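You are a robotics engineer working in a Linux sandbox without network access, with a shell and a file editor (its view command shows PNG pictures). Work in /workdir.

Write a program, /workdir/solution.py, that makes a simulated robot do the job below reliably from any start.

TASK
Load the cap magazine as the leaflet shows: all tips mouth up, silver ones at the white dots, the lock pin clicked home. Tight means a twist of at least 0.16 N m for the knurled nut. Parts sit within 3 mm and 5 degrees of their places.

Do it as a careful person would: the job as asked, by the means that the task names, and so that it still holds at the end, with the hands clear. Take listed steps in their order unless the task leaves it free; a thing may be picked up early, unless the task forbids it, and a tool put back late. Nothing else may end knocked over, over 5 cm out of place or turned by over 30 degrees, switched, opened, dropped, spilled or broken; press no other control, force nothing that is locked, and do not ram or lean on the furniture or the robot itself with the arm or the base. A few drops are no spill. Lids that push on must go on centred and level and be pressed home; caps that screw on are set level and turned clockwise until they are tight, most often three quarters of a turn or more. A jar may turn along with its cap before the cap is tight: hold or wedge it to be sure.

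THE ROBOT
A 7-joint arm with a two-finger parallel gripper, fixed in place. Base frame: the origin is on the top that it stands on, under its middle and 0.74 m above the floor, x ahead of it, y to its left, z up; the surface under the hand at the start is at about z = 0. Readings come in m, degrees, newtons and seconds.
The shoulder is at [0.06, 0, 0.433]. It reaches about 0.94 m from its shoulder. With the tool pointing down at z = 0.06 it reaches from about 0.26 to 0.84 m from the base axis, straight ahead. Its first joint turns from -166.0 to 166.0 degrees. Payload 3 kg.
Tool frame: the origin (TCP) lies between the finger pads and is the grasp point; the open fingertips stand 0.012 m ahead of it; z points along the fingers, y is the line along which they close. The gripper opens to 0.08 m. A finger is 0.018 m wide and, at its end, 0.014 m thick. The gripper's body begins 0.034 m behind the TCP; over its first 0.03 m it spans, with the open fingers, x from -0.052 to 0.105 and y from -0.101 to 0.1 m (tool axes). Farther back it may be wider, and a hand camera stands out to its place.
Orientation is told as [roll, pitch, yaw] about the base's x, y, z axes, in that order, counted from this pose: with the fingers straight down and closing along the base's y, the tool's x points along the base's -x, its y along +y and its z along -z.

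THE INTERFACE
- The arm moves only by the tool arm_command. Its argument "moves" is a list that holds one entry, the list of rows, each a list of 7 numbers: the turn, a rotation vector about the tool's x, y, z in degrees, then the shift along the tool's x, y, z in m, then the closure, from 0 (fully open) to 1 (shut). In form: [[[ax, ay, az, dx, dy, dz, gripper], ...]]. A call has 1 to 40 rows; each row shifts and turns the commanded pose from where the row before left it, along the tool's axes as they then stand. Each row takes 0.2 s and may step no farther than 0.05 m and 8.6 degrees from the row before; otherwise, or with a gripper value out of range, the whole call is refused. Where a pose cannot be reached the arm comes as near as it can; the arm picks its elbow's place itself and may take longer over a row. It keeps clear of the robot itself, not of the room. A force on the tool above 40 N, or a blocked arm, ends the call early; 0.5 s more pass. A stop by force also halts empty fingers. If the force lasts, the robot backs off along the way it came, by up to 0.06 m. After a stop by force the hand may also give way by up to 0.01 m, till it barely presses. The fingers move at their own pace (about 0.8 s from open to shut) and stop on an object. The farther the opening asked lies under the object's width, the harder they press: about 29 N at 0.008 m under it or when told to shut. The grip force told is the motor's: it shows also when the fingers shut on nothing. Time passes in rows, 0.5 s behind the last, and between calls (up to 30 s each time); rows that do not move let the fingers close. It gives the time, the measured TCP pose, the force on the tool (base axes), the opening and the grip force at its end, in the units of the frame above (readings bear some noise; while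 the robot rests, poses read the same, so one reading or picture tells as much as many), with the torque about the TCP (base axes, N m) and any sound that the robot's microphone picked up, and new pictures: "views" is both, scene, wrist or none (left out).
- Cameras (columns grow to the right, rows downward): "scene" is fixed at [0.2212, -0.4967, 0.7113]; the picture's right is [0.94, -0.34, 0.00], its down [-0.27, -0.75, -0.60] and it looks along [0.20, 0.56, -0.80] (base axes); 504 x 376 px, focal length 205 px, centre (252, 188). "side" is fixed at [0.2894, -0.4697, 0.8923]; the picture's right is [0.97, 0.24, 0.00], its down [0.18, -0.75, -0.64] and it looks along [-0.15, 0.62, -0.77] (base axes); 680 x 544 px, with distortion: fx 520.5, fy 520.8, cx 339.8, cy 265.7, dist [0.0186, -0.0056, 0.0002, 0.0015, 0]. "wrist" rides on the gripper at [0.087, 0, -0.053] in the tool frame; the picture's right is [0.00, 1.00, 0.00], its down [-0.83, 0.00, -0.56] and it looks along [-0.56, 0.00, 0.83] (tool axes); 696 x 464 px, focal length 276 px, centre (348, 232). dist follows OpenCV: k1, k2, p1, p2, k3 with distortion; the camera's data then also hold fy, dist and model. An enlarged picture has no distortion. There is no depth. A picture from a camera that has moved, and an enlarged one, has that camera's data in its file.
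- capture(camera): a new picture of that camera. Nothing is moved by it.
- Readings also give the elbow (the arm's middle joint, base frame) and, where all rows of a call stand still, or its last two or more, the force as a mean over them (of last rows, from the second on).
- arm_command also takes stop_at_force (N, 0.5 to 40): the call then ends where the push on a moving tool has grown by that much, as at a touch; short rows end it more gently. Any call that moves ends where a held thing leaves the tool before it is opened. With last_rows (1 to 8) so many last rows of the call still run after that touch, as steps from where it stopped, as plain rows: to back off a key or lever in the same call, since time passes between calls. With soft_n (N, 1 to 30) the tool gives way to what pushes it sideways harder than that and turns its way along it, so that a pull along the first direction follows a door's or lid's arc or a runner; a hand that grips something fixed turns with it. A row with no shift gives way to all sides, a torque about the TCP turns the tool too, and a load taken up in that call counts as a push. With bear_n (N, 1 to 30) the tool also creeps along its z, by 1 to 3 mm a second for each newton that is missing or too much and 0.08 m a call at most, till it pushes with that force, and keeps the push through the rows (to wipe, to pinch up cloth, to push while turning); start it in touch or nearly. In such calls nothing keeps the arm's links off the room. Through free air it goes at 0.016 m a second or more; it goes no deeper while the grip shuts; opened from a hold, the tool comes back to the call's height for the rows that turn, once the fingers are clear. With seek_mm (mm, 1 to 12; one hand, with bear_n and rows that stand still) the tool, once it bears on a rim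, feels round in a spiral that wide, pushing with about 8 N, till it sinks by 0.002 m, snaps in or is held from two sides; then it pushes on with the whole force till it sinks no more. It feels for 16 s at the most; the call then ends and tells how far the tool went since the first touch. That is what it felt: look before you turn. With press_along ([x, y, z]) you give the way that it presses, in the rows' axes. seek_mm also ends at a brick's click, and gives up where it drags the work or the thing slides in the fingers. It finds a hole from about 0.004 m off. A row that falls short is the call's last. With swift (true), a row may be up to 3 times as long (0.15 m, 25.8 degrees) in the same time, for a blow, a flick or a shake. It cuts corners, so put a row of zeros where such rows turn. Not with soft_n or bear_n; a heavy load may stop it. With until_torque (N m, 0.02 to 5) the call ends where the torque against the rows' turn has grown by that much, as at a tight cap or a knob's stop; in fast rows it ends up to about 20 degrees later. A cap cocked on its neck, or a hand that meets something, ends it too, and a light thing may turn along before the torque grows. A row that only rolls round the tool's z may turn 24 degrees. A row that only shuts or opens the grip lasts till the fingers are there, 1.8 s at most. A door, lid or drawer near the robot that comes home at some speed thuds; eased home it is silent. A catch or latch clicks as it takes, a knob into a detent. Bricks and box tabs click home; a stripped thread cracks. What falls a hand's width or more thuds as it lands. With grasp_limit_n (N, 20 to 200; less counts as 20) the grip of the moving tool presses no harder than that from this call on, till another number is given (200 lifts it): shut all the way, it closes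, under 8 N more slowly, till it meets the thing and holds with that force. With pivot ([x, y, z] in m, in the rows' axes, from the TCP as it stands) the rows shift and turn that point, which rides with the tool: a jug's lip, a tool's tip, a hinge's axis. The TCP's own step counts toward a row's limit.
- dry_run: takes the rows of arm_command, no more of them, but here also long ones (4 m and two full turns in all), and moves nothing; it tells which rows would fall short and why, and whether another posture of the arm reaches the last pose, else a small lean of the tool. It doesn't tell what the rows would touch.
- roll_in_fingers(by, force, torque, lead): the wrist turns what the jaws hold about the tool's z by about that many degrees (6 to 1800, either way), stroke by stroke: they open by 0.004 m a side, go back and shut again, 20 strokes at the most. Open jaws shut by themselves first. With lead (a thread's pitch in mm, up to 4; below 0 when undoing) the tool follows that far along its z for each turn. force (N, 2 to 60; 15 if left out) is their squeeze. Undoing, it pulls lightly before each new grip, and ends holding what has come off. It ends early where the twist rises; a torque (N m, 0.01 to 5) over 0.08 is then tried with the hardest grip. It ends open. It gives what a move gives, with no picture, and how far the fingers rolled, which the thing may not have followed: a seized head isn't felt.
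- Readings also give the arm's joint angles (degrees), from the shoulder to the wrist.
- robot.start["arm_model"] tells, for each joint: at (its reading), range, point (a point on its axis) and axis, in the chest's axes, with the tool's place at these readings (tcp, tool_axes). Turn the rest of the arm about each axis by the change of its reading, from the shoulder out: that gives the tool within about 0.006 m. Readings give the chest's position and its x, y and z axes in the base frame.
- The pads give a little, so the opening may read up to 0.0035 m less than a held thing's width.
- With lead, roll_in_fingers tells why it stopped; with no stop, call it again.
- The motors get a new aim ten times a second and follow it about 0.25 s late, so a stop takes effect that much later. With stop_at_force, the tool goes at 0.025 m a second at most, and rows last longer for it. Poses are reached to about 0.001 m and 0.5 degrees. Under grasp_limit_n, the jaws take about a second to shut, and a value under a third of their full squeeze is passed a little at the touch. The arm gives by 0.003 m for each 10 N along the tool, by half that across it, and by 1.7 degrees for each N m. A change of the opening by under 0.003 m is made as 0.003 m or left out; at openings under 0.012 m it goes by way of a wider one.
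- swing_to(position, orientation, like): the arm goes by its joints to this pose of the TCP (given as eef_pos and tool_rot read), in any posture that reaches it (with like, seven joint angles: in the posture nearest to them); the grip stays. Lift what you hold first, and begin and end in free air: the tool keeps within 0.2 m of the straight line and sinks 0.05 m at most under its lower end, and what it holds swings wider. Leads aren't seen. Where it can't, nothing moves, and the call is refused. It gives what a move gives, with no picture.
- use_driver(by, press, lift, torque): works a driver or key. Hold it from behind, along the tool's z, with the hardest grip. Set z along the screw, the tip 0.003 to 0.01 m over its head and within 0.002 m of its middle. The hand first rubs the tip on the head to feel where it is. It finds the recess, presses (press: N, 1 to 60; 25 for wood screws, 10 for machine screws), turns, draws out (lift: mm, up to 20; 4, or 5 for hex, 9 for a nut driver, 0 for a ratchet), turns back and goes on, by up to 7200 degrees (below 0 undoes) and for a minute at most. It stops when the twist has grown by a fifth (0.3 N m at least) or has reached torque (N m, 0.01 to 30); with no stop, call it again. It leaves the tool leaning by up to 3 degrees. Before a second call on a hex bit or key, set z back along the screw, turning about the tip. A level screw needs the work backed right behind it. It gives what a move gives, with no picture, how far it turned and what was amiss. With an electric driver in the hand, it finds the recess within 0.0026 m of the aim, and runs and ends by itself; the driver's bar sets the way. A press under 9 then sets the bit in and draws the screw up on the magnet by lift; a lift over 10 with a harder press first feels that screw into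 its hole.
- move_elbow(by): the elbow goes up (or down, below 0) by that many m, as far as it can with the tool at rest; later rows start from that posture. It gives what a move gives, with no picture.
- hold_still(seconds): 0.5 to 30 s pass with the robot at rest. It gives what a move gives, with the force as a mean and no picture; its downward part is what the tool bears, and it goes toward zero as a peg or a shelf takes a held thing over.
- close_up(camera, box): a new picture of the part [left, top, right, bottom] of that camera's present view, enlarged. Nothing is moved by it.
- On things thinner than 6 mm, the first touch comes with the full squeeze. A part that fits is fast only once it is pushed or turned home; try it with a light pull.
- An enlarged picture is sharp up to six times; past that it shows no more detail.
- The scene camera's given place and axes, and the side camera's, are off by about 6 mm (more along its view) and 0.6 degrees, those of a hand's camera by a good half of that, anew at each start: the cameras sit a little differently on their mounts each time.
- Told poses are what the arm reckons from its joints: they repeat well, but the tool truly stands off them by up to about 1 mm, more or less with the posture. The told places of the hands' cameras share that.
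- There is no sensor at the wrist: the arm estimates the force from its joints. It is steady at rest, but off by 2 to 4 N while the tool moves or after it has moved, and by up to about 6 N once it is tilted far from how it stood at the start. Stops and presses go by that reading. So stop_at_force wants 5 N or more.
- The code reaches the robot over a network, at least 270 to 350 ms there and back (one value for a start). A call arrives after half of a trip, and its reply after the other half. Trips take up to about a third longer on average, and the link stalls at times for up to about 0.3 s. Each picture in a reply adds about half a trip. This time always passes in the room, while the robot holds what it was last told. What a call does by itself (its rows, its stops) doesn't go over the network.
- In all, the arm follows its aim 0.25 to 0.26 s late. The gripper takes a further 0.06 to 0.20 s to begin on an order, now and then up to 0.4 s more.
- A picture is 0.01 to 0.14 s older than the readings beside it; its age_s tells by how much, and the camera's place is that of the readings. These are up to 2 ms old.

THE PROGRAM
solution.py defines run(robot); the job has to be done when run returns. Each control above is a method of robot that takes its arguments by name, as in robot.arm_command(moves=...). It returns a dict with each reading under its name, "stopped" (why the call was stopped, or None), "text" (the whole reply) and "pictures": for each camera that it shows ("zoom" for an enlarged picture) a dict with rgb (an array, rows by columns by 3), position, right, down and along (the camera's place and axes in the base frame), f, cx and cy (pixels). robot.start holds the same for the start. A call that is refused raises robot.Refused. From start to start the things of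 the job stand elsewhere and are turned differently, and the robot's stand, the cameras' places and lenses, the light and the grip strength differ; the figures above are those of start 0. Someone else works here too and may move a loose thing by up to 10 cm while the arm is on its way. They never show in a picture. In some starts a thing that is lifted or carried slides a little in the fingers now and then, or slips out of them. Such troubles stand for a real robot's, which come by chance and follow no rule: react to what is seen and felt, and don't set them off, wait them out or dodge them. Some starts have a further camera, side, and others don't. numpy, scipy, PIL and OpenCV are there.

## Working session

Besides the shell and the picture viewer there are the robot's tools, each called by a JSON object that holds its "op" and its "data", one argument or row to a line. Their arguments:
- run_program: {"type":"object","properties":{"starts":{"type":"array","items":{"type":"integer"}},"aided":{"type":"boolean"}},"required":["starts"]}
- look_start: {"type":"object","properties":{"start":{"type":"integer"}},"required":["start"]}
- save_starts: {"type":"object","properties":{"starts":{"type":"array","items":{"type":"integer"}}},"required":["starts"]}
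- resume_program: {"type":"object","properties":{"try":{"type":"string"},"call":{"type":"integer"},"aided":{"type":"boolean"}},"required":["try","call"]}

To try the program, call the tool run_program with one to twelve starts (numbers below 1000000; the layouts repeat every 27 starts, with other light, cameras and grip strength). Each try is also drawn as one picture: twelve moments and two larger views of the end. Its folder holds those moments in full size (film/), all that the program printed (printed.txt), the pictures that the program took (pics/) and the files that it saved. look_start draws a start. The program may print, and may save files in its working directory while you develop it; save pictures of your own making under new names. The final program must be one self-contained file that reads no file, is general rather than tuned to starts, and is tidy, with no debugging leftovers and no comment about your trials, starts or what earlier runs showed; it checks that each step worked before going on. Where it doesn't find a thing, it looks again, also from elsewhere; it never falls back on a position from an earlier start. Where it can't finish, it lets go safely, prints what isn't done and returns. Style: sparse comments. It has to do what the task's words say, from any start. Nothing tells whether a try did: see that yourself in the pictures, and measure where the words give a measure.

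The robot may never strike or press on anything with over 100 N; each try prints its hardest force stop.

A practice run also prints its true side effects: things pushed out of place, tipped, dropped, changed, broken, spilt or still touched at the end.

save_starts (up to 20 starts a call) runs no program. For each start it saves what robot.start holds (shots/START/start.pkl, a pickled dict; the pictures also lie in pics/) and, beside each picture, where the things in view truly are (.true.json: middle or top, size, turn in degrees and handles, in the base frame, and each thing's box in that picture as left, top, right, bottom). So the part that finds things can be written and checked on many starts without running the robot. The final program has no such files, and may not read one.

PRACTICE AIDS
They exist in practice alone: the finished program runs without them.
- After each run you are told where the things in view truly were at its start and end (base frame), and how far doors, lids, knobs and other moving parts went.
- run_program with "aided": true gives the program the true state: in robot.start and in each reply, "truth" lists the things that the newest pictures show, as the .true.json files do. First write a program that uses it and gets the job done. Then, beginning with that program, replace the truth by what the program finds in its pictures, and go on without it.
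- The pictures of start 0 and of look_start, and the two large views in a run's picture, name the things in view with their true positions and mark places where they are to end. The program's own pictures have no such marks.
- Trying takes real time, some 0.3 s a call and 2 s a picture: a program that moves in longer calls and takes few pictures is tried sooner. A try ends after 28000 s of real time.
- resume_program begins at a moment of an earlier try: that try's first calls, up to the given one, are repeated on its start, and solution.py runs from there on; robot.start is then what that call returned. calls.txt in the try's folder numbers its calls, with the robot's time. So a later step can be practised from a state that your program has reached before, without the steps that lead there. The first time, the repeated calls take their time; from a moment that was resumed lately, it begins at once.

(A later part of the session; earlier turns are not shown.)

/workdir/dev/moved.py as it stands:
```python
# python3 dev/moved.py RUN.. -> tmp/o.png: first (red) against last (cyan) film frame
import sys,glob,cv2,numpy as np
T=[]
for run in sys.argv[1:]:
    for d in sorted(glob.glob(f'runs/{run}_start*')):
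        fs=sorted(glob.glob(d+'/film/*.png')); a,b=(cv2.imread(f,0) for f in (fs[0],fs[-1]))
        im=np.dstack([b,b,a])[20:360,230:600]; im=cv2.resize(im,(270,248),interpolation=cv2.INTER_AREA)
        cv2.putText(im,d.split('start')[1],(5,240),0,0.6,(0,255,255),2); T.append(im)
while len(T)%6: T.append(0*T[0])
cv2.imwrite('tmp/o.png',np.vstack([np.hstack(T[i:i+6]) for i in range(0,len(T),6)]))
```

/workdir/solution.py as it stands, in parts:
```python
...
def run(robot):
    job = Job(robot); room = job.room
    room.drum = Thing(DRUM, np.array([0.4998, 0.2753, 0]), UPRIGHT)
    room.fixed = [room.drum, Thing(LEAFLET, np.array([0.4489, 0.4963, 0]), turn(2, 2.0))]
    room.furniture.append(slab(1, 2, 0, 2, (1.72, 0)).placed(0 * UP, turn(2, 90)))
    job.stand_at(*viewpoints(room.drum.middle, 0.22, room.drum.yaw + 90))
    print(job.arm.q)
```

```bash
cd /workdir && sed -i "s/^    job = Job(robot); room = job.room/    robot.start = robot.capture(camera='wrist'); job = Job(robot); room = job.room/" solution.py && tail -9 solution.py
```

```text
def run(robot):
    robot.start = robot.capture(camera='wrist'); job = Job(robot); room = job.room
    room.drum = Thing(DRUM, np.array([0.4998, 0.2753, 0]), UPRIGHT)
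    room.fixed = [room.drum, Thing(LEAFLET, np.array([0.4489, 0.4963, 0]), turn(2, 2.0))]
    room.furniture.append(slab(1, 2, 0, 2, (1.72, 0)).placed(0 * UP, turn(2, 90)))
    job.stand_at(*viewpoints(room.drum.middle, 0.22, room.drum.yaw + 90))
    print(job.arm.q)
```

{"op": "resume_program", "data": {
  "try": "073_start185",
  "call": 899
}}

```text
start 185: the program crashed; ended at 1495 s after 1 calls; force stops 0; side effects: none; picture: runs/082_start185/film.png
truly, at the start (base frame, m): pocket wheel middle [0.408, 0.085, 0.013], turned 37.0 degrees; copper tip middle [0.21, 0.102, 0.012], turned -151.0 degrees; copper tip middle [0.151, 0.247, 0.012], turned 165.0 degrees; copper tip middle [0.295, 0.034, 0.012], turned 119.0 degrees; copper tip middle [0.14, 0.366, 0.016], turned 16.0 degrees; copper tip middle [0.168, 0.415, 0.016], turned 16.0 degrees; copper tip middle [0.129, 0.404, 0.016], turned 16.0 degrees; silver tip middle [0.844, 0.236, 0.012], turned -82.0 degrees; silver tip middle [0.805, 0.347, 0.016], turned -6.0 degrees; silver tip middle [0.771, 0.27, 0.012], turned 15.0 degrees; silver tip middle [0.81, 0.386, 0.016], turned -6.0 degrees; drum cover middle [0.614, 0.104, 0.009], turned -54.0 degrees; knurled nut middle [0.529, 0.436, 0.008], turned -53.0 degrees; lock pin middle [0.455, 0.427, 0.008], turned -43.0 degrees; leaflet middle [0.449, 0.591, 0.133], turned 2.0 degrees; copper tip block middle [0.159, 0.371, 0.008], turned 16.0 degrees
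truly, at the end (base frame, m): pocket wheel middle [0.5, 0.275, 0.039], turned 1.0 degrees; copper tip middle [0.528, 0.238, 0.038], turned -162.0 degrees; copper tip middle [0.338, 0.237, 0.012], turned -110.0 degrees; copper tip middle [0.473, 0.236, 0.038], turned -43.0 degrees; copper tip middle [0.528, 0.313, 0.038], turned -5.0 degrees; copper tip middle [0.5, 0.322, 0.038], turned 46.0 degrees; copper tip middle [0.456, 0.26, 0.038], turned 36.0 degrees; silver tip middle [0.472, 0.313, 0.038], turned -111.0 degrees; silver tip middle [0.545, 0.29, 0.038], turned 13.0 degrees; silver tip middle [0.501, 0.228, 0.038], turned 34.0 degrees; drum cover middle [0.514, 0.275, 0.06], turned 0.0 degrees; knurled nut middle [0.5, 0.275, 0.077], turned -66.0 degrees; lock pin middle [0.226, 0.533, 0.007], turned -68.0 degrees; copper tip block middle [0.159, 0.371, 0.008], turned 16.0 degrees; leaflet middle [0.449, 0.591, 0.133], turned 2.0 degrees
Traceback (most recent call last):
  File "solution.py", line 2083, in run
    robot.start = robot.capture(camera='wrist'); job = Job(robot); room = job.room
                                                       ~~~^^^^^^^
  File "solution.py", line 1505, in __init__
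    self.arm, self.room = Arm(robot), Room()
                          ~~~^^^^^^^
  File "solution.py", line 329, in __init__
    self.take(robot.start)
    ~~~~~~~~~^^^^^^^^^^^^^
  File "solution.py", line 334, in take
    self.p = np.array(reply['eef_pos'], float)
                      ~~~~~^^^^^^^^^^^
KeyError: 'eef_pos'
```

```bash
cd /workdir && sed -i "s/robot.start = robot.capture(camera='wrist');/robot.start['pictures'] = robot.capture(camera='wrist')['pictures'];/" solution.py && tail -6 solution.py | head -2
```

```text
    robot.start['pictures'] = robot.capture(camera='wrist')['pictures']; job = Job(robot); room = job.room
    room.drum = Thing(DRUM, np.array([0.4998, 0.2753, 0]), UPRIGHT)
```

{"op": "resume_program", "data": {
  "try": "073_start185",
  "call": 899
}}

```text
start 185: the program ran to its end; ended at 1503 s after 4 calls; force stops 0; side effects: none; picture: runs/083_start185/film.png
truly, at the start (base frame, m): pocket wheel middle [0.408, 0.085, 0.013], turned 37.0 degrees; copper tip middle [0.21, 0.102, 0.012], turned -151.0 degrees; copper tip middle [0.151, 0.247, 0.012], turned 165.0 degrees; copper tip middle [0.295, 0.034, 0.012], turned 119.0 degrees; copper tip middle [0.14, 0.366, 0.016], turned 16.0 degrees; copper tip middle [0.168, 0.415, 0.016], turned 16.0 degrees; copper tip middle [0.129, 0.404, 0.016], turned 16.0 degrees; silver tip middle [0.844, 0.236, 0.012], turned -82.0 degrees; silver tip middle [0.805, 0.347, 0.016], turned -6.0 degrees; silver tip middle [0.771, 0.27, 0.012], turned 15.0 degrees; silver tip middle [0.81, 0.386, 0.016], turned -6.0 degrees; drum cover middle [0.614, 0.104, 0.009], turned -54.0 degrees; knurled nut middle [0.529, 0.436, 0.008], turned -53.0 degrees; lock pin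 middle [0.455, 0.427, 0.008], turned -43.0 degrees; leaflet middle [0.449, 0.591, 0.133], turned 2.0 degrees; copper tip block middle [0.159, 0.371, 0.008], turned 16.0 degrees
truly, at the end (base frame, m): pocket wheel middle [0.5, 0.275, 0.039], turned 1.0 degrees; copper tip middle [0.528, 0.238, 0.038], turned -162.0 degrees; copper tip middle [0.338, 0.237, 0.012], turned -110.0 degrees; copper tip middle [0.473, 0.236, 0.038], turned -43.0 degrees; copper tip middle [0.528, 0.313, 0.038], turned -5.0 degrees; copper tip middle [0.5, 0.322, 0.038], turned 46.0 degrees; copper tip middle [0.456, 0.26, 0.038], turned 36.0 degrees; silver tip middle [0.472, 0.313, 0.038], turned -111.0 degrees; silver tip middle [0.455, 0.289, 0.038], turned -16.0 degrees; silver tip middle [0.545, 0.29, 0.038], turned 13.0 degrees; silver tip middle [0.501, 0.228, 0.038], turned 34.0 degrees; drum cover middle [0.514, 0.275, 0.06], turned 0.0 degrees; knurled nut middle [0.5, 0.275, 0.077], turned -66.0 degrees; pin block middle [0.67, 0.36, 0.011], turned 0.0 degrees; leaflet middle [0.449, 0.591, 0.133], turned 2.0 degrees; coated tip block middle [0.827, 0.364, 0.008], turned -6.0 degrees
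[ 45.4  31.7  -4.3 114.  -18.2  50.7 -34.9]
```

```bash
cd /workdir && cat src/*.py > solution.py && python3 -c "import ast;ast.parse(open('solution.py').read());print('ok')" && python3 dev/unused.py && cp solution.py tmp/clean_084.py && sed -i 's/\[20:360,230:600\]; im=cv2.resize(im,(270,248)/; im=cv2.resize(im,(400,250)/; s/%6/%4/; s/i:i+6/i:i+4/; s/len(T),6)/len(T),4)/' dev/moved.py
```

```text
ok
unused def run
2080 lines; longest 143
```

{"op": "run_program", "data": {
  "starts": [192,193,194,195,196,197,198,199,200,201,202,203]
}}

```text
start 192: the program ran to its end; ended at 1273 s after 784 calls; force stops 0; side effects: none; picture: runs/084_start192/film.png
truly, at the start (base frame, m): pocket wheel middle [0.569, 0.406, 0.013], turned 50.0 degrees; copper tip middle [0.722, 0.404, 0.016], turned -139.0 degrees; copper tip middle [0.69, 0.457, 0.012], turned -96.0 degrees; copper tip middle [0.749, 0.373, 0.016], turned -139.0 degrees; copper tip middle [0.779, 0.4, 0.016], turned -139.0 degrees; copper tip middle [0.684, 0.265, 0.012], turned 40.0 degrees; copper tip middle [0.795, 0.294, 0.012], turned -135.0 degrees; silver tip middle [0.237, -0.175, 0.012], turned 33.0 degrees; silver tip middle [0.254, 0.014, 0.016], turned -140.0 degrees; silver tip middle [0.337, -0.137, 0.012], turned -169.0 degrees; silver tip middle [0.28, -0.017, 0.016], turned -140.0 degrees; drum cover middle [0.383, 0.054, 0.009], turned 151.0 degrees; knurled nut middle [0.721, 0.306, 0.008], turned 118.0 degrees; lock pin middle [0.522, -0.103, 0.008], turned 51.0 degrees; pin block middle [0.488, -0.021, 0.011], turned -135.0 degrees
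truly, at the end (base frame, m): pocket wheel middle [0.548, 0.159, 0.039], turned -135.0 degrees; copper tip middle [0.555, 0.113, 0.038], turned -9.0 degrees; copper tip middle [0.581, 0.126, 0.038], turned -125.0 degrees; copper tip middle [0.569, 0.201, 0.038], turned 111.0 degrees; copper tip middle [0.501, 0.167, 0.038], turned -127.0 degrees; copper tip middle [0.506, 0.138, 0.038], turned 58.0 degrees; copper tip middle [0.54, 0.206, 0.038], turned -124.0 degrees; silver tip middle [0.59, 0.181, 0.038], turned -107.0 degrees; silver tip middle [0.515, 0.192, 0.038], turned 131.0 degrees; silver tip middle [0.526, 0.118, 0.038], turned -89.0 degrees; silver tip middle [0.594, 0.152, 0.038], turned 99.0 degrees; drum cover middle [0.538, 0.149, 0.06], turned -135.0 degrees; knurled nut middle [0.548, 0.159, 0.077], turned 113.0 degrees; lock pin middle [0.491, 0.103, 0.054], turned -56.0 degrees; pin block middle [0.488, -0.021, 0.011], turned -135.0 degrees; coated tip block middle [0.252, -0.015, 0.008], turned -140.0 degrees
Trying again: the copper tip is no longer where it was.
Trying again: the copper tip needs another grip.

start 193: the program ran to its end; ended at 1379 s after 807 calls; force stops 0; side effects: none; picture: runs/084_start193/film.png
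truly, at the start (base frame, m): pocket wheel middle [0.515, 0.301, 0.013], turned 117.0 degrees; copper tip middle [0.56, 0.414, 0.012], turned -113.0 degrees; copper tip middle [0.636, 0.337, 0.012], turned 40.0 degrees; copper tip middle [0.662, 0.265, 0.012], turned 112.0 degrees; copper tip middle [0.733, 0.188, 0.016], turned -159.0 degrees; copper tip middle [0.71, 0.137, 0.016], turned -159.0 degrees; copper tip middle [0.759, 0.266, 0.012], turned 161.0 degrees; silver tip middle [0.204, -0.041, 0.012], turned 69.0 degrees; silver tip middle [0.24, -0.099, 0.016], turned -135.0 degrees; silver tip middle [0.225, -0.237, 0.012], turned 132.0 degrees; silver tip middle [0.269, -0.127, 0.016], turned -135.0 degrees; drum cover middle [0.267, 0.044, 0.009], turned 129.0 degrees; knurled nut middle [0.651, 0.498, 0.008], turned -160.0 degrees; lock pin middle [0.521, -0.091, 0.008], turned 160.0 degrees; pin block middle [0.417, -0.092, 0.011], turned -135.0 degrees; leaflet middle [0.685, -0.156, 0.133], turned -133.0 degrees
truly, at the end (base frame, m): pocket wheel middle [0.477, 0.088, 0.039], turned -135.0 degrees; copper tip middle [0.435, 0.067, 0.038], turned 128.0 degrees; copper tip middle [0.469, 0.135, 0.038], turned 79.0 degrees; copper tip middle [0.51, 0.055, 0.038], turned 172.0 degrees; copper tip middle [0.498, 0.13, 0.038], turned 121.0 degrees; copper tip middle [0.484, 0.042, 0.038], turned 172.0 degrees; copper tip middle [0.43, 0.096, 0.038], turned -160.0 degrees; silver tip middle [0.444, 0.122, 0.038], turned -140.0 degrees; silver tip middle [0.519, 0.11, 0.038], turned -95.0 degrees; silver tip middle [0.455, 0.046, 0.038], turned 132.0 degrees; silver tip middle [0.523, 0.081, 0.038], turned 55.0 degrees; drum cover middle [0.467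, 0.079, 0.06], turned -135.0 degrees; knurled nut middle [0.477, 0.089, 0.077], turned 176.0 degrees; lock pin middle [0.421, 0.032, 0.054], turned -43.0 degrees; pin block middle [0.417, -0.092, 0.011], turned -135.0 degrees; coated tip block middle [0.24, -0.127, 0.008], turned -135.0 degrees
Trying again: the copper tip was not gripped well.
Trying again: the copper tip needs another grip.
Trying again: the pin needs another grip.

start 194: the program ran to its end; ended at 1244 s after 754 calls; force stops 0; side effects: none; picture: runs/084_start194/film.png
truly, at the start (base frame, m): pocket wheel middle [0.29, 0.481, 0.013], turned -147.0 degrees; copper tip middle [0.14, 0.566, 0.012], turned 143.0 degrees; copper tip middle [0.074, 0.606, 0.012], turned -144.0 degrees; copper tip middle [0.26, 0.6, 0.016], turned -90.0 degrees; copper tip middle [0.424, 0.534, 0.012], turned 68.0 degrees; copper tip middle [0.428, 0.603, 0.012], turned 46.0 degrees; copper tip middle [0.491, 0.576, 0.012], turned -66.0 degrees; silver tip middle [0.322, -0.016, 0.012], turned -92.0 degrees; silver tip middle [0.364, -0.041, 0.012], turned 74.0 degrees; silver tip middle [0.421, -0.003, 0.012], turned 74.0 degrees; drum cover middle [0.237, 0.105, 0.009], turned -160.0 degrees; knurled nut middle [0.383, 0.314, 0.008], turned -29.0 degrees; lock pin middle [0.361, 0.069, 0.008], turned 82.0 degrees; leaflet middle [0.558, 0.248, 0.133], turned -96.0 degrees; pin block middle [0.36, 0.13, 0.011], turned -90.0 degrees; copper tip block middle [0.26, 0.62, 0.008], turned -90.0 degrees
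truly, at the end (base frame, m): pocket wheel middle [0.275, 0.3, 0.039], turned -90.0 degrees; copper tip middle [0.312, 0.272, 0.038], turned -103.0 degrees; copper tip middle [0.236, 0.328, 0.038], turned -104.0 degrees; copper tip middle [0.26, 0.345, 0.038], turned 160.0 degrees; copper tip middle [0.321, 0.3, 0.038], turned 148.0 degrees; copper tip middle [0.236, 0.272, 0.038], turned 80.0 degrees; copper tip middle [0.26, 0.255, 0.038], turned -135.0 degrees; silver tip middle [0.227, 0.301, 0.038], turned -125.0 degrees; silver tip middle [0.289, 0.345, 0.038], turned 7.0 degrees; silver tip middle [0.313, 0.328, 0.038], turned 65.0 degrees; silver tip middle [0.289, 0.255, 0.038], turned 104.0 degrees; drum cover middle [0.275, 0.286, 0.06], turned -90.0 degrees; knurled nut middle [0.275, 0.3, 0.077], turned -8.0 degrees; lock pin middle [0.275, 0.22, 0.054], turned -12.0 degrees; pin block middle [0.36, 0.13, 0.011], turned -90.0 degrees; coated tip block middle [0.26, -0.02, 0.008], turned -90.0 degrees
Trying again: the copper tip slipped out of the fingers.

start 195: the program ran to its end; ended at 1500 s after 936 calls; force stops 0; side effects: none; picture: runs/084_start195/film.png
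truly, at the start (base frame, m): pocket wheel middle [0.036, 0.325, 0.013], turned -84.0 degrees; copper tip middle [0.046, 0.509, 0.012], turned -120.0 degrees; copper tip middle [0.086, 0.57, 0.012], turned -16.0 degrees; copper tip middle [0.198, 0.526, 0.012], turned 131.0 degrees; copper tip middle [0.225, 0.706, 0.012], turned 174.0 degrees; copper tip middle [0.373, 0.591, 0.016], turned -74.0 degrees; copper tip middle [0.426, 0.615, 0.012], turned 105.0 degrees; silver tip middle [0.162, -0.079, 0.016], turned -87.0 degrees; silver tip middle [0.16, -0.039, 0.016], turned -87.0 degrees; silver tip middle [0.373, 0.008, 0.012], turned 119.0 degrees; silver tip middle [0.2, -0.036, 0.016], turned -87.0 degrees; drum cover middle [0.235, 0.105, 0.009], turned -162.0 degrees; knurled nut middle [0.423, 0.24, 0.008], turned 167.0 degrees; lock pin middle [0.385, 0.187, 0.008], turned -129.0 degrees; leaflet middle [0.579, 0.325, 0.133], turned -87.0 degrees; pin block middle [0.36, 0.13, 0.011], turned -90.0 degrees
truly, at the end (base frame, m): pocket wheel middle [0.275, 0.3, 0.039], turned -90.0 degrees; copper tip middle [0.26, 0.255, 0.038], turned -117.0 degrees; copper tip middle [0.261, 0.345, 0.038], turned 4.0 degrees; copper tip middle [0.313, 0.272, 0.038], turned 83.0 degrees; copper tip middle [0.322, 0.299, 0.038], turned -106.0 degrees; copper tip middle [0.237, 0.328, 0.038], turned -142.0 degrees; copper tip middle [0.237, 0.273, 0.038], turned 108.0 degrees; silver tip middle [0.29, 0.344, 0.038], turned 21.0 degrees; silver tip middle [0.228, 0.3, 0.038], turned 53.0 degrees; silver tip middle [0.289, 0.255, 0.038], turned -151.0 degrees; silver tip middle [0.314, 0.327, 0.038], turned -35.0 degrees; drum cover middle [0.275, 0.286, 0.06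], turned -90.0 degrees; knurled nut middle [0.275, 0.3, 0.077], turned -174.0 degrees; lock pin middle [0.275, 0.22, 0.054], turned -1.0 degrees; pin block middle [0.36, 0.13, 0.011], turned -90.0 degrees; leaflet middle [0.579, 0.325, 0.133], turned -87.0 degrees
Trying again: the wheel slipped out of the fingers.
Trying again: the arm does not reach that pose.
Trying again: the arm does not reach that pose.
Trying again: the arm does not reach that pose.
Trying again: the copper tip slipped out of the fingers.
Trying again: the copper tip is not seen in its place.
Trying again: a tip leans in its pocket.
Trying again: the pin needs another grip.

start 196: the program ran to its end; ended at 1202 s after 698 calls; force stops 0; side effects: none; picture: runs/084_start196/film.png
truly, at the start (base frame, m): pocket wheel middle [0.411, 0.338, 0.013], turned -165.0 degrees; copper tip middle [0.656, 0.192, 0.016], turned -170.0 degrees; copper tip middle [0.795, 0.288, 0.012], turned -114.0 degrees; copper tip middle [0.663, 0.152, 0.016], turned -170.0 degrees; copper tip middle [0.844, 0.296, 0.012], turned -55.0 degrees; copper tip middle [0.583, 0.217, 0.012], turned -160.0 degrees; copper tip middle [0.779, 0.188, 0.012], turned -30.0 degrees; silver tip middle [0.291, -0.207, 0.012], turned -57.0 degrees; silver tip middle [0.24, -0.099, 0.016], turned -135.0 degrees; silver tip middle [0.244, -0.291, 0.012], turned -110.0 degrees; silver tip middle [0.386, -0.213, 0.012], turned -82.0 degrees; drum cover middle [0.313, -0.022, 0.009], turned 155.0 degrees; knurled nut middle [0.616, 0.358, 0.008], turned -14.0 degrees; lock pin middle [0.494, -0.121, 0.008], turned 12.0 degrees
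truly, at the end (base frame, m): pocket wheel middle [0.477, 0.088, 0.039], turned -134.0 degrees; copper tip middle [0.51, 0.055, 0.038], turned -81.0 degrees; copper tip middle [0.431, 0.095, 0.038], turned -94.0 degrees; copper tip middle [0.498, 0.131, 0.038], turned 40.0 degrees; copper tip middle [0.435, 0.066, 0.038], turned 36.0 degrees; copper tip middle [0.485, 0.042, 0.038], turned 157.0 degrees; copper tip middle [0.469, 0.135, 0.038], turned 19.0 degrees; silver tip middle [0.519, 0.11, 0.038], turned 53.0 degrees; silver tip middle [0.444, 0.121, 0.038], turned -174.0 degrees; silver tip middle [0.523, 0.081, 0.038], turned -90.0 degrees; silver tip middle [0.456, 0.046, 0.038], turned -33.0 degrees; drum cover middle [0.467, 0.079, 0.06], turned -135.0 degrees; knurled nut middle [0.477, 0.089, 0.077], turned -15.0 degrees; lock pin middle [0.421, 0.032, 0.054], turned -46.0 degrees; pin block middle [0.417, -0.092, 0.011], turned -135.0 degrees; coated tip block middle [0.24, -0.127, 0.008], turned -135.0 degrees

start 197: the program ran to its end; ended at 1255 s after 705 calls; force stops 0; side effects: none; picture: runs/084_start197/film.png
truly, at the start (base frame, m): pocket wheel middle [0.116, 0.371, 0.013], turned -36.0 degrees; copper tip middle [0.09, 0.506, 0.012], turned 175.0 degrees; copper tip middle [0.17, 0.491, 0.012], turned -105.0 degrees; copper tip middle [0.274, 0.496, 0.016], turned -93.0 degrees; copper tip middle [0.138, 0.622, 0.012], turned -138.0 degrees; copper tip middle [0.314, 0.494, 0.016], turned -93.0 degrees; copper tip middle [0.316, 0.534, 0.016], turned -93.0 degrees; silver tip middle [0.276, -0.176, 0.012], turned -86.0 degrees; silver tip middle [0.376, -0.182, 0.012], turned 31.0 degrees; silver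 tip middle [0.372, -0.087, 0.012], turned -79.0 degrees; drum cover middle [0.218, 0.008, 0.009], turned -159.0 degrees; knurled nut middle [0.395, 0.515, 0.008], turned 53.0 degrees; lock pin middle [0.408, 0.12, 0.008], turned -126.0 degrees; leaflet middle [0.565, 0.129, 0.133], turned -95.0 degrees; pin block middle [0.36, 0.03, 0.011], turned -90.0 degrees
truly, at the end (base frame, m): pocket wheel middle [0.275, 0.2, 0.039], turned -90.0 degrees; copper tip middle [0.237, 0.227, 0.038], turned 45.0 degrees; copper tip middle [0.26, 0.244, 0.038], turned -114.0 degrees; copper tip middle [0.322, 0.2, 0.038], turned 176.0 degrees; copper tip middle [0.26, 0.154, 0.038], turned 132.0 degrees; copper tip middle [0.313, 0.172, 0.038], turned 38.0 degrees; copper tip middle [0.236, 0.172, 0.038], turned -133.0 degrees; silver tip middle [0.289, 0.244, 0.038], turned -66.0 degrees; silver tip middle [0.228, 0.199, 0.038], turned -54.0 degrees; silver tip middle [0.289, 0.155, 0.038], turned 152.0 degrees; silver tip middle [0.313, 0.227, 0.038], turned -20.0 degrees; drum cover middle [0.275, 0.185, 0.06], turned -90.0 degrees; knurled nut middle [0.275, 0.2, 0.077], turned -70.0 degrees; lock pin middle [0.275, 0.12, 0.054], turned 44.0 degrees; pin block middle [0.36, 0.03, 0.011], turned -90.0 degrees; leaflet middle [0.565, 0.129, 0.133], turned -95.0 degrees
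Trying again: the pin needs another grip.
Trying again: the pin has shifted.

start 198: the program ran to its end; ended at 1260 s after 749 calls; force stops 0; side effects: none; picture: runs/084_start198/film.png
truly, at the start (base frame, m): pocket wheel middle [0.391, 0.517, 0.013], turned -91.0 degrees; copper tip middle [0.071, 0.503, 0.012], turned -36.0 degrees; copper tip middle [0.286, 0.753, 0.012], turned -56.0 degrees; copper tip middle [0.252, 0.607, 0.016], turned -88.0 degrees; copper tip middle [0.175, 0.723, 0.012], turned -18.0 degrees; copper tip middle [0.292, 0.608, 0.016], turned -88.0 degrees; copper tip middle [0.236, 0.502, 0.012], turned 101.0 degrees; silver tip middle [0.37, 0.041, 0.012], turned -4.0 degrees; silver tip middle [0.19, -0.006, 0.016], turned -111.0 degrees; silver tip middle [0.251, -0.111, 0.012], turned 154.0 degrees; silver tip middle [0.309, -0.046, 0.012], turned 52.0 degrees; drum cover middle [0.237, 0.105, 0.009], turned -160.0 degrees; knurled nut middle [0.098, 0.582, 0.008], turned -39.0 degrees; lock pin middle [0.428, 0.066, 0.008], turned -27.0 degrees; copper tip block middle [0.251, 0.627, 0.008], turned -88.0 degrees
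truly, at the end (base frame, m): pocket wheel middle [0.275, 0.3, 0.039], turned -90.0 degrees; copper tip middle [0.322, 0.299, 0.038], turned 15.0 degrees; copper tip middle [0.261, 0.255, 0.038], turned 22.0 degrees; copper tip middle [0.26, 0.344, 0.038], turned -79.0 degrees; copper tip middle [0.237, 0.272, 0.038], turned -29.0 degrees; copper tip middle [0.237, 0.327, 0.038], turned -177.0 degrees; copper tip middle [0.313, 0.272, 0.038], turned 31.0 degrees; silver tip middle [0.29, 0.255, 0.038], turned 77.0 degrees; silver tip middle [0.228, 0.3, 0.038], turned 72.0 degrees; silver tip middle [0.29, 0.344, 0.038], turned -125.0 degrees; silver tip middle [0.313, 0.327, 0.038], turned -159.0 degrees; drum cover middle [0.275, 0.286, 0.06], turned -90.0 degrees; knurled nut middle [0.275, 0.3, 0.077], turned -69.0 degrees; lock pin middle [0.275, 0.22, 0.054], turned -24.0 degrees; pin block middle [0.36, 0.13, 0.011], turned -90.0 degrees; coated tip block middle [0.201, -0.032, 0.008], turned -111.0 degrees
Trying again: the pin needs another grip.

start 199: the program ran to its end; ended at 1254 s after 782 calls; force stops 0; side effects: none; picture: runs/084_start199/film.png
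truly, at the start (base frame, m): pocket wheel middle [0.561, 0.282, 0.013], turned -46.0 degrees; copper tip middle [0.569, 0.48, 0.012], turned 84.0 degrees; copper tip middle [0.709, 0.501, 0.012], turned -173.0 degrees; copper tip middle [0.707, 0.305, 0.016], turned -159.0 degrees; copper tip middle [0.699, 0.457, 0.012], turned -40.0 degrees; copper tip middle [0.721, 0.267, 0.016], turned -159.0 degrees; copper tip middle [0.787, 0.238, 0.012], turned -102.0 degrees; silver tip middle [0.154, -0.218, 0.012], turned -47.0 degrees; silver tip middle [0.179, -0.082, 0.016], turned -135.0 degrees; silver tip middle [0.319, -0.128, 0.012], turned 3.0 degrees; silver tip middle [0.282, -0.178, 0.012], turned -43.0 degrees; drum cover middle [0.276, -0.005, 0.009], turned 136.0 degrees; knurled nut middle [0.702, 0.128, 0.008], turned -119.0 degrees; lock pin middle [0.55, -0.115, 0.008], turned 68.0 degrees; pin block middle [0.417, -0.092, 0.011], turned -135.0 degrees; leaflet middle [0.704, -0.152, 0.133], turned -133.0 degrees
truly, at the end (base frame, m): pocket wheel middle [0.477, 0.088, 0.039], turned -135.0 degrees; copper tip middle [0.51, 0.055, 0.038], turned 134.0 degrees; copper tip middle [0.431, 0.096, 0.038], turned -173.0 degrees; copper tip middle [0.499, 0.13, 0.038], turned -120.0 degrees; copper tip middle [0.47, 0.135, 0.038], turned 120.0 degrees; copper tip middle [0.484, 0.042, 0.038], turned -170.0 degrees; copper tip middle [0.435, 0.066, 0.038], turned 7.0 degrees; silver tip middle [0.519, 0.11, 0.038], turned -106.0 degrees; silver tip middle [0.444, 0.122, 0.038], turned -34.0 degrees; silver tip middle [0.456, 0.047, 0.038], turned 133.0 degrees; silver tip middle [0.524, 0.081, 0.038], turned -22.0 degrees; drum cover middle [0.468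, 0.079, 0.06], turned -135.0 degrees; knurled nut middle [0.477, 0.089, 0.077], turned -115.0 degrees; lock pin middle [0.421, 0.032, 0.054], turned -101.0 degrees; pin block middle [0.417, -0.092, 0.011], turned -135.0 degrees; coated tip block middle [0.179, -0.11, 0.008], turned -135.0 degrees
Trying again: the copper tip is no longer where it was.
Trying again: the pin needs another grip.

start 200: the program ran to its end; ended at 1101 s after 671 calls; force stops 0; side effects: none; picture: runs/084_start200/film.png
truly, at the start (base frame, m): pocket wheel middle [0.853, 0.266, 0.013], turned -139.0 degrees; copper tip middle [0.775, 0.444, 0.012], turned 35.0 degrees; copper tip middle [0.583, 0.513, 0.012], turned 67.0 degrees; copper tip middle [0.679, 0.353, 0.016], turned -129.0 degrees; copper tip middle [0.704, 0.384, 0.016], turned -129.0 degrees; copper tip middle [0.71, 0.328, 0.016], turned -129.0 degrees; copper tip middle [0.735, 0.359, 0.016], turned -129.0 degrees; silver tip middle [0.179, 0.06, 0.012], turned 94.0 degrees; silver tip middle [0.31, -0.06, 0.016], turned -135.0 degrees; silver tip middle [0.369, -0.147, 0.012], turned 37.0 degrees; silver tip middle [0.338, -0.088, 0.016], turned -135.0 degrees; drum cover middle [0.36, 0.067, 0.009], turned 154.0 degrees; knurled nut middle [0.454, 0.235, 0.008], turned -126.0 degrees; lock pin middle [0.427, -0.052, 0.008], turned 8.0 degrees; coated tip block middle [0.31, -0.089, 0.008], turned -135.0 degrees; pin block middle [0.488, -0.021, 0.011], turned -135.0 degrees
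truly, at the end (base frame, m): pocket wheel middle [0.548, 0.159, 0.039], turned -135.0 degrees; copper tip middle [0.506, 0.138, 0.038], turned 115.0 degrees; copper tip middle [0.569, 0.201, 0.038], turned -64.0 degrees; copper tip middle [0.555, 0.112, 0.038], turned 1.0 degrees; copper tip middle [0.541, 0.205, 0.038], turned -70.0 degrees; copper tip middle [0.581, 0.125, 0.038], turned -90.0 degrees; copper tip middle [0.502, 0.166, 0.038], turned -100.0 degrees; silver tip middle [0.515, 0.192, 0.038], turned -106.0 degrees; silver tip middle [0.59, 0.18, 0.038], turned 65.0 degrees; silver tip middle [0.526, 0.117, 0.038], turned 80.0 degrees; silver tip middle [0.594, 0.151, 0.038], turned -124.0 degrees; drum cover middle [0.538, 0.149, 0.06], turned -135.0 degrees; knurled nut middle [0.548, 0.159, 0.077], turned -150.0 degrees; lock pin middle [0.491, 0.103, 0.054], turned -57.0 degrees; pin block middle [0.488, -0.021, 0.011], turned -135.0 degrees; leaflet middle [0.701, -0.071, 0.133], turned -135.0 degrees

start 201: the program ran to its end; ended at 1289 s after 724 calls; force stops 0; side effects: none; picture: runs/084_start201/film.png
truly, at the start (base frame, m): pocket wheel middle [0.063, 0.444, 0.013], turned 157.0 degrees; copper tip middle [0.022, 0.551, 0.012], turned 9.0 degrees; copper tip middle [0.097, 0.561, 0.012], turned -118.0 degrees; copper tip middle [0.181, 0.545, 0.012], turned -180.0 degrees; copper tip middle [0.26, 0.64, 0.016], turned -90.0 degrees; copper tip middle [0.3, 0.6, 0.016], turned -90.0 degrees; copper tip middle [0.393, 0.67, 0.012], turned 133.0 degrees; silver tip middle [0.24, 0.0, 0.016], turned -90.0 degrees; silver tip middle [0.339, -0.136, 0.012], turned -37.0 degrees; silver tip middle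 [0.349, 0.083, 0.012], turned 31.0 degrees; drum cover middle [0.223, 0.113, 0.009], turned -161.0 degrees; knurled nut middle [0.236, 0.723, 0.008], turned 55.0 degrees; lock pin middle [0.422, 0.121, 0.008], turned -157.0 degrees; pin block middle [0.36, 0.13, 0.011], turned -90.0 degrees; leaflet middle [0.487, 0.403, 0.133], turned -83.0 degrees; coated tip block middle [0.26, -0.02, 0.008], turned -90.0 degrees
truly, at the end (base frame, m): pocket wheel middle [0.275, 0.3, 0.039], turned -88.0 degrees; copper tip middle [0.26, 0.344, 0.038], turned 20.0 degrees; copper tip middle [0.322, 0.301, 0.038], turned -69.0 degrees; copper tip middle [0.314, 0.273, 0.038], turned 131.0 degrees; copper tip middle [0.238, 0.271, 0.038], turned -80.0 degrees; copper tip middle [0.237, 0.326, 0.038], turned -179.0 degrees; copper tip middle [0.263, 0.254, 0.038], turned -150.0 degrees; silver tip middle [0.228, 0.298, 0.038], turned -132.0 degrees; silver tip middle [0.289, 0.345, 0.038], turned -179.0 degrees; silver tip middle [0.291, 0.255, 0.038], turned -48.0 degrees; silver tip middle [0.313, 0.328, 0.038], turned 131.0 degrees; drum cover middle [0.275, 0.286, 0.06], turned -90.0 degrees; knurled nut middle [0.275, 0.3, 0.077], turned 25.0 degrees; lock pin middle [0.275, 0.22, 0.054], turned -28.0 degrees; pin block middle [0.36, 0.13, 0.011], turned -90.0 degrees; leaflet middle [0.487, 0.403, 0.133], turned -83.0 degrees
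Trying again: the pin needs another grip.

start 202: the program ran to its end; ended at 1212 s after 711 calls; force stops 0; side effects: none; picture: runs/084_start202/film.png
truly, at the start (base frame, m): pocket wheel middle [0.254, 0.361, 0.013], turned -5.0 degrees; copper tip middle [0.032, 0.316, 0.012], turned -32.0 degrees; copper tip middle [0.212, 0.534, 0.012], turned -63.0 degrees; copper tip middle [0.306, 0.477, 0.016], turned -105.0 degrees; copper tip middle [0.238, 0.6, 0.012], turned -40.0 degrees; copper tip middle [0.345, 0.466, 0.016], turned -105.0 degrees; copper tip middle [0.355, 0.505, 0.016], turned -105.0 degrees; silver tip middle [0.24, -0.1, 0.016], turned -90.0 degrees; silver tip middle [0.187, -0.212, 0.012], turned 74.0 degrees; silver tip middle [0.423, -0.027, 0.012], turned 28.0 degrees; drum cover middle [0.229, 0.014, 0.009], turned -166.0 degrees; knurled nut middle [0.388, 0.174, 0.008], turned 91.0 degrees; lock pin middle [0.376, -0.075, 0.008], turned 174.0 degrees; pin block middle [0.36, 0.03, 0.011], turned -90.0 degrees; leaflet middle [0.546, 0.28, 0.133], turned -99.0 degrees
truly, at the end (base frame, m): pocket wheel middle [0.275, 0.2, 0.039], turned -90.0 degrees; copper tip middle [0.237, 0.172, 0.038], turned -142.0 degrees; copper tip middle [0.26, 0.245, 0.038], turned -72.0 degrees; copper tip middle [0.322, 0.201, 0.038], turned 174.0 degrees; copper tip middle [0.261, 0.155, 0.038], turned 59.0 degrees; copper tip middle [0.314, 0.173, 0.038], turned 45.0 degrees; copper tip middle [0.237, 0.227, 0.038], turned -4.0 degrees; silver tip middle [0.228, 0.2, 0.038], turned 91.0 degrees; silver tip middle [0.313, 0.228, 0.038], turned -79.0 degrees; silver tip middle [0.289, 0.245, 0.038], turned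 -155.0 degrees; silver tip middle [0.29, 0.156, 0.038], turned -161.0 degrees; drum cover middle [0.275, 0.186, 0.06], turned -90.0 degrees; knurled nut middle [0.275, 0.2, 0.077], turned 180.0 degrees; lock pin middle [0.275, 0.12, 0.054], turned -9.0 degrees; pin block middle [0.36, 0.03, 0.011], turned -90.0 degrees; coated tip block middle [0.26, -0.12, 0.008], turned -90.0 degrees

start 203: the program ran to its end; ended at 2284 s after 1344 calls; force stops 0; side effects: none; picture: runs/084_start203/film.png
truly, at the start (base frame, m): pocket wheel middle [0.625, 0.207, 0.013], turned 41.0 degrees; copper tip middle [0.525, 0.365, 0.012], turned 36.0 degrees; copper tip middle [0.602, 0.387, 0.012], turned -79.0 degrees; copper tip middle [0.679, 0.311, 0.016], turned -135.0 degrees; copper tip middle [0.752, 0.422, 0.012], turned 93.0 degrees; copper tip middle [0.707, 0.283, 0.016], turned -135.0 degrees; copper tip middle [0.757, 0.329, 0.012], turned 155.0 degrees; silver tip middle [0.352, -0.117, 0.012], turned 64.0 degrees; silver tip middle [0.248, -0.11, 0.016], turned -142.0 degrees; silver tip middle [0.16, -0.213, 0.012], turned -56.0 degrees; silver tip middle [0.241, -0.166, 0.016], turned -25.0 degrees; drum cover middle [0.275, 0.048, 0.009], turned 124.0 degrees; knurled nut middle [0.473, 0.338, 0.008], turned 139.0 degrees; lock pin middle [0.456, -0.064, 0.008], turned -133.0 degrees; leaflet middle [0.634, -0.121, 0.133], turned -132.0 degrees; pin block middle [0.417, -0.092, 0.011], turned -135.0 degrees
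truly, at the end (base frame, m): pocket wheel middle [0.477, 0.088, 0.039], turned -134.0 degrees; copper tip middle [0.485, 0.042, 0.038], turned -14.0 degrees; copper tip middle [0.511, 0.055, 0.038], turned -20.0 degrees; copper tip middle [0.498, 0.13, 0.038], turned -125.0 degrees; copper tip middle [0.435, 0.066, 0.038], turned 173.0 degrees; copper tip middle [0.47, 0.135, 0.038], turned -55.0 degrees; copper tip middle [0.431, 0.095, 0.038], turned -44.0 degrees; silver tip middle [0.456, 0.046, 0.038], turned 0.0 degrees; silver tip middle [0.519, 0.11, 0.038], turned 154.0 degrees; silver tip middle [0.444, 0.121, 0.038], turned 135.0 degrees; silver tip middle [0.524, 0.081, 0.038], turned -135.0 degrees; drum cover middle [0.467, 0.078, 0.06], turned -135.0 degrees; knurled nut middle [0.477, 0.089, 0.077], turned 101.0 degrees; lock pin middle [0.421, 0.032, 0.054], turned 108.0 degrees; pin block middle [0.417, -0.092, 0.011], turned -135.0 degrees; leaflet middle [0.634, -0.121, 0.133], turned -132.0 degrees
Trying again: the silver tip is no longer where it was.
Trying again: the silver tip slipped out of the fingers.
Trying again: the arm was stopped on its way (the held thing left the tool; the commanded pose is now the measured one).
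Trying again: the silver tip has to be found again.
Trying again: the cover slipped out of the fingers.
Trying again: the arm was stopped on its way (the held thing left the tool; the commanded pose is now the measured one).
Trying again: the arm was stopped on its way (the held thing left the tool; the commanded pose is now the measured one).
Trying again: the pin needs another grip.
```

```bash
cd /workdir && python3 dev/check.py 084 | cut -c1-150 && cp tmp/o.png tmp/o2.png && python3 dev/moved.py 084; cmp solution.py tmp/clean_084.py && cmp solution.py runs/084_start203/solution.py && echo same
```

```text
084_start192 re-surveys at calls [274]
     255 arm_c hold_ arm_c swing hold_ close
084_start193 re-surveys at calls [341]
     311 arm_c hold_ arm_c hold_ arm_c hold_ arm_c arm_c arm_c hold_ arm_c arm_c hold_ arm_c swing hold_ close
084_start194 re-surveys at calls [296]
     271 arm_c hold_ arm_c arm_c hold_ arm_c arm_c hold_ hold_ swing hold_ close
084_start195 re-surveys at calls [383, 600]
     358 arm_c hold_ arm_c arm_c hold_ arm_c arm_c hold_ hold_ swing hold_ close
     579 arm_c hold_ arm_c swing swing hold_ close
084_start196 re-surveys at calls []
084_start197 re-surveys at calls []
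084_start198 re-surveys at calls []
084_start199 re-surveys at calls [384]
     364 arm_c hold_ arm_c swing swing hold_ close
084_start200 re-surveys at calls []
084_start201 re-surveys at calls []
084_start202 re-surveys at calls []
084_start203 re-surveys at calls [156, 257, 355, 669, 1016, 1118]
     136 arm_c hold_ arm_c swing swing hold_ close
     226 arm_c hold_ arm_c hold_ arm_c hold_ arm_c arm_c arm_c hold_ arm_c arm_c hold_ hold_ swing swing hold_ close
     336 swing hold_ swing swing hold_ close
     639 arm_c hold_ arm_c hold_ arm_c hold_ arm_c arm_c arm_c arm_c arm_c hold_ arm_c swing swing hold_ close
     983 arm_c hold_ arm_c hold_ arm_c hold_ arm_c arm_c hold_ arm_c arm_c hold_ hold_ swing hold_ swing swing hold_ close
     1109 swing hold_ swing hold_ close
same
```

View /workdir/tmp/o2.png

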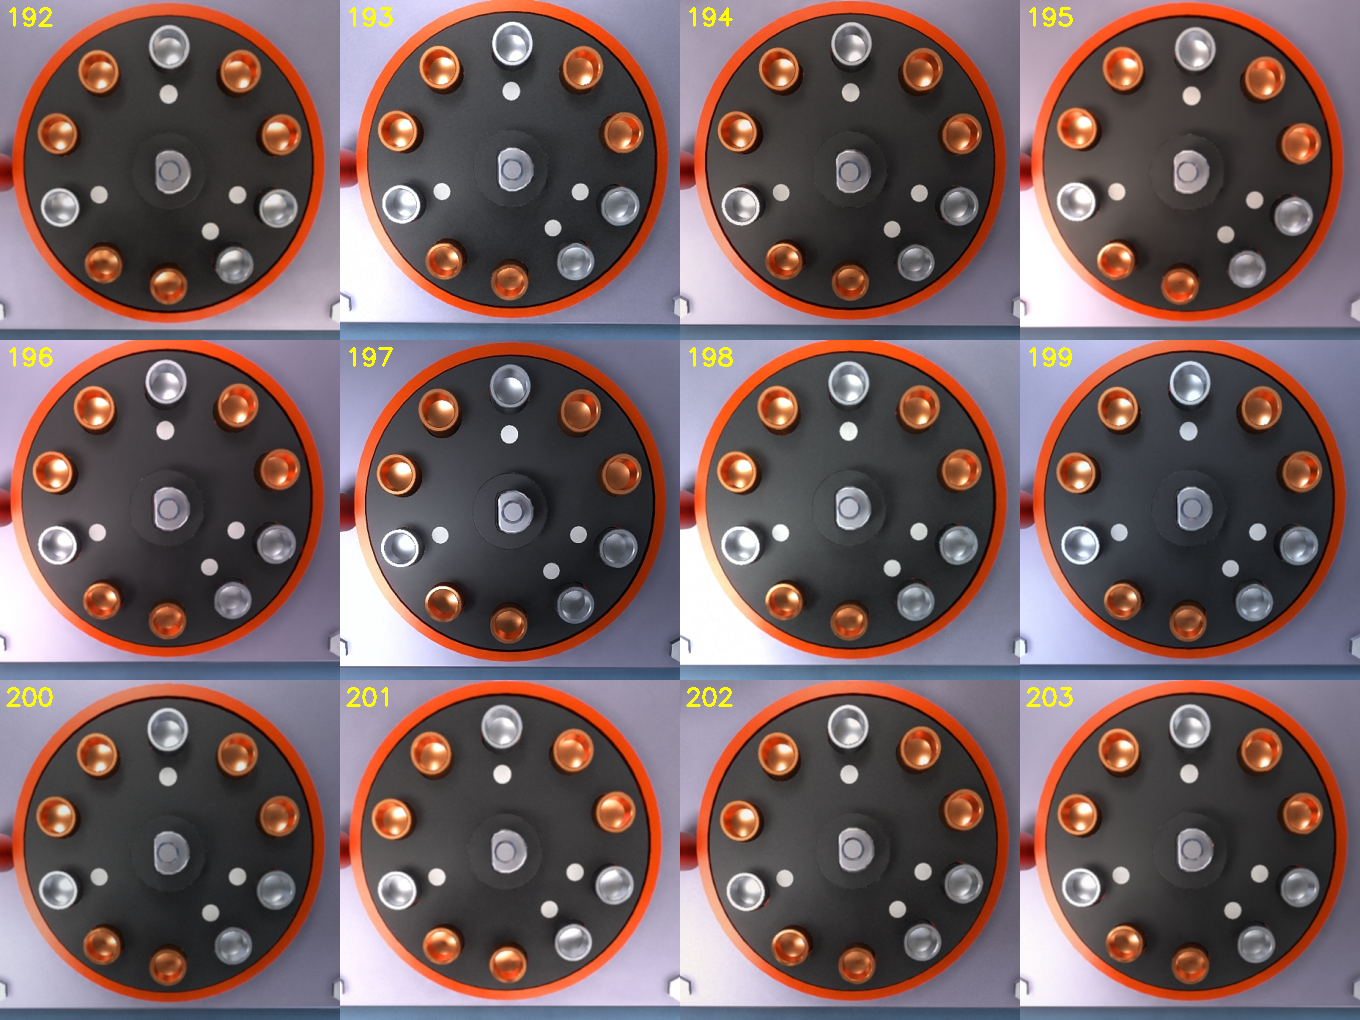

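View /workdir/tmp/o.png

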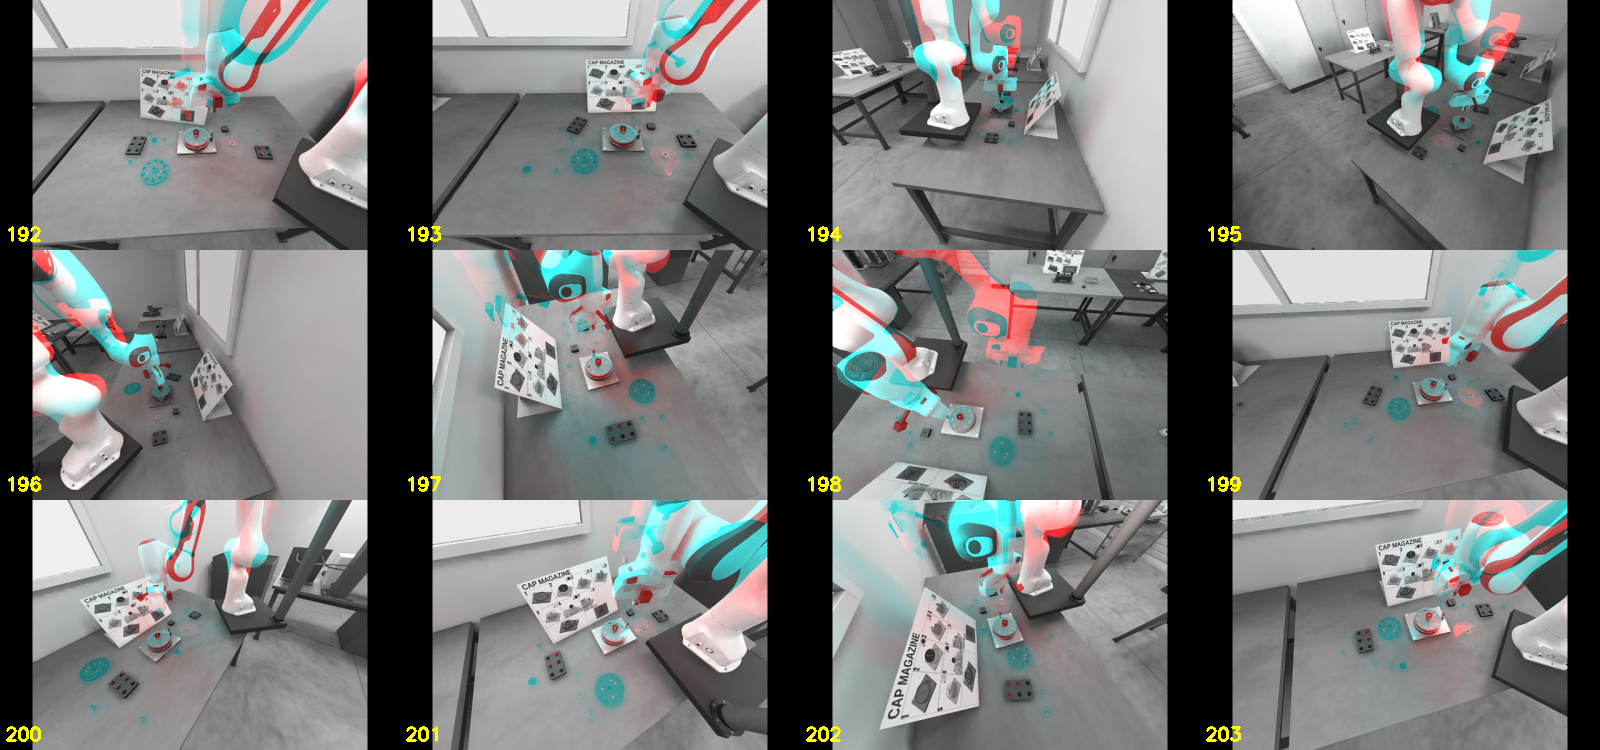

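```bash
cd /workdir && cmp solution.py tmp/clean_084.py && echo same && python3 -m py_compile solution.py && wc -l solution.py && grep -nE "open\(|pickle|np\.load|imread|imwrite|truth" solution.py | head
```

```text
same
2079 solution.py
```

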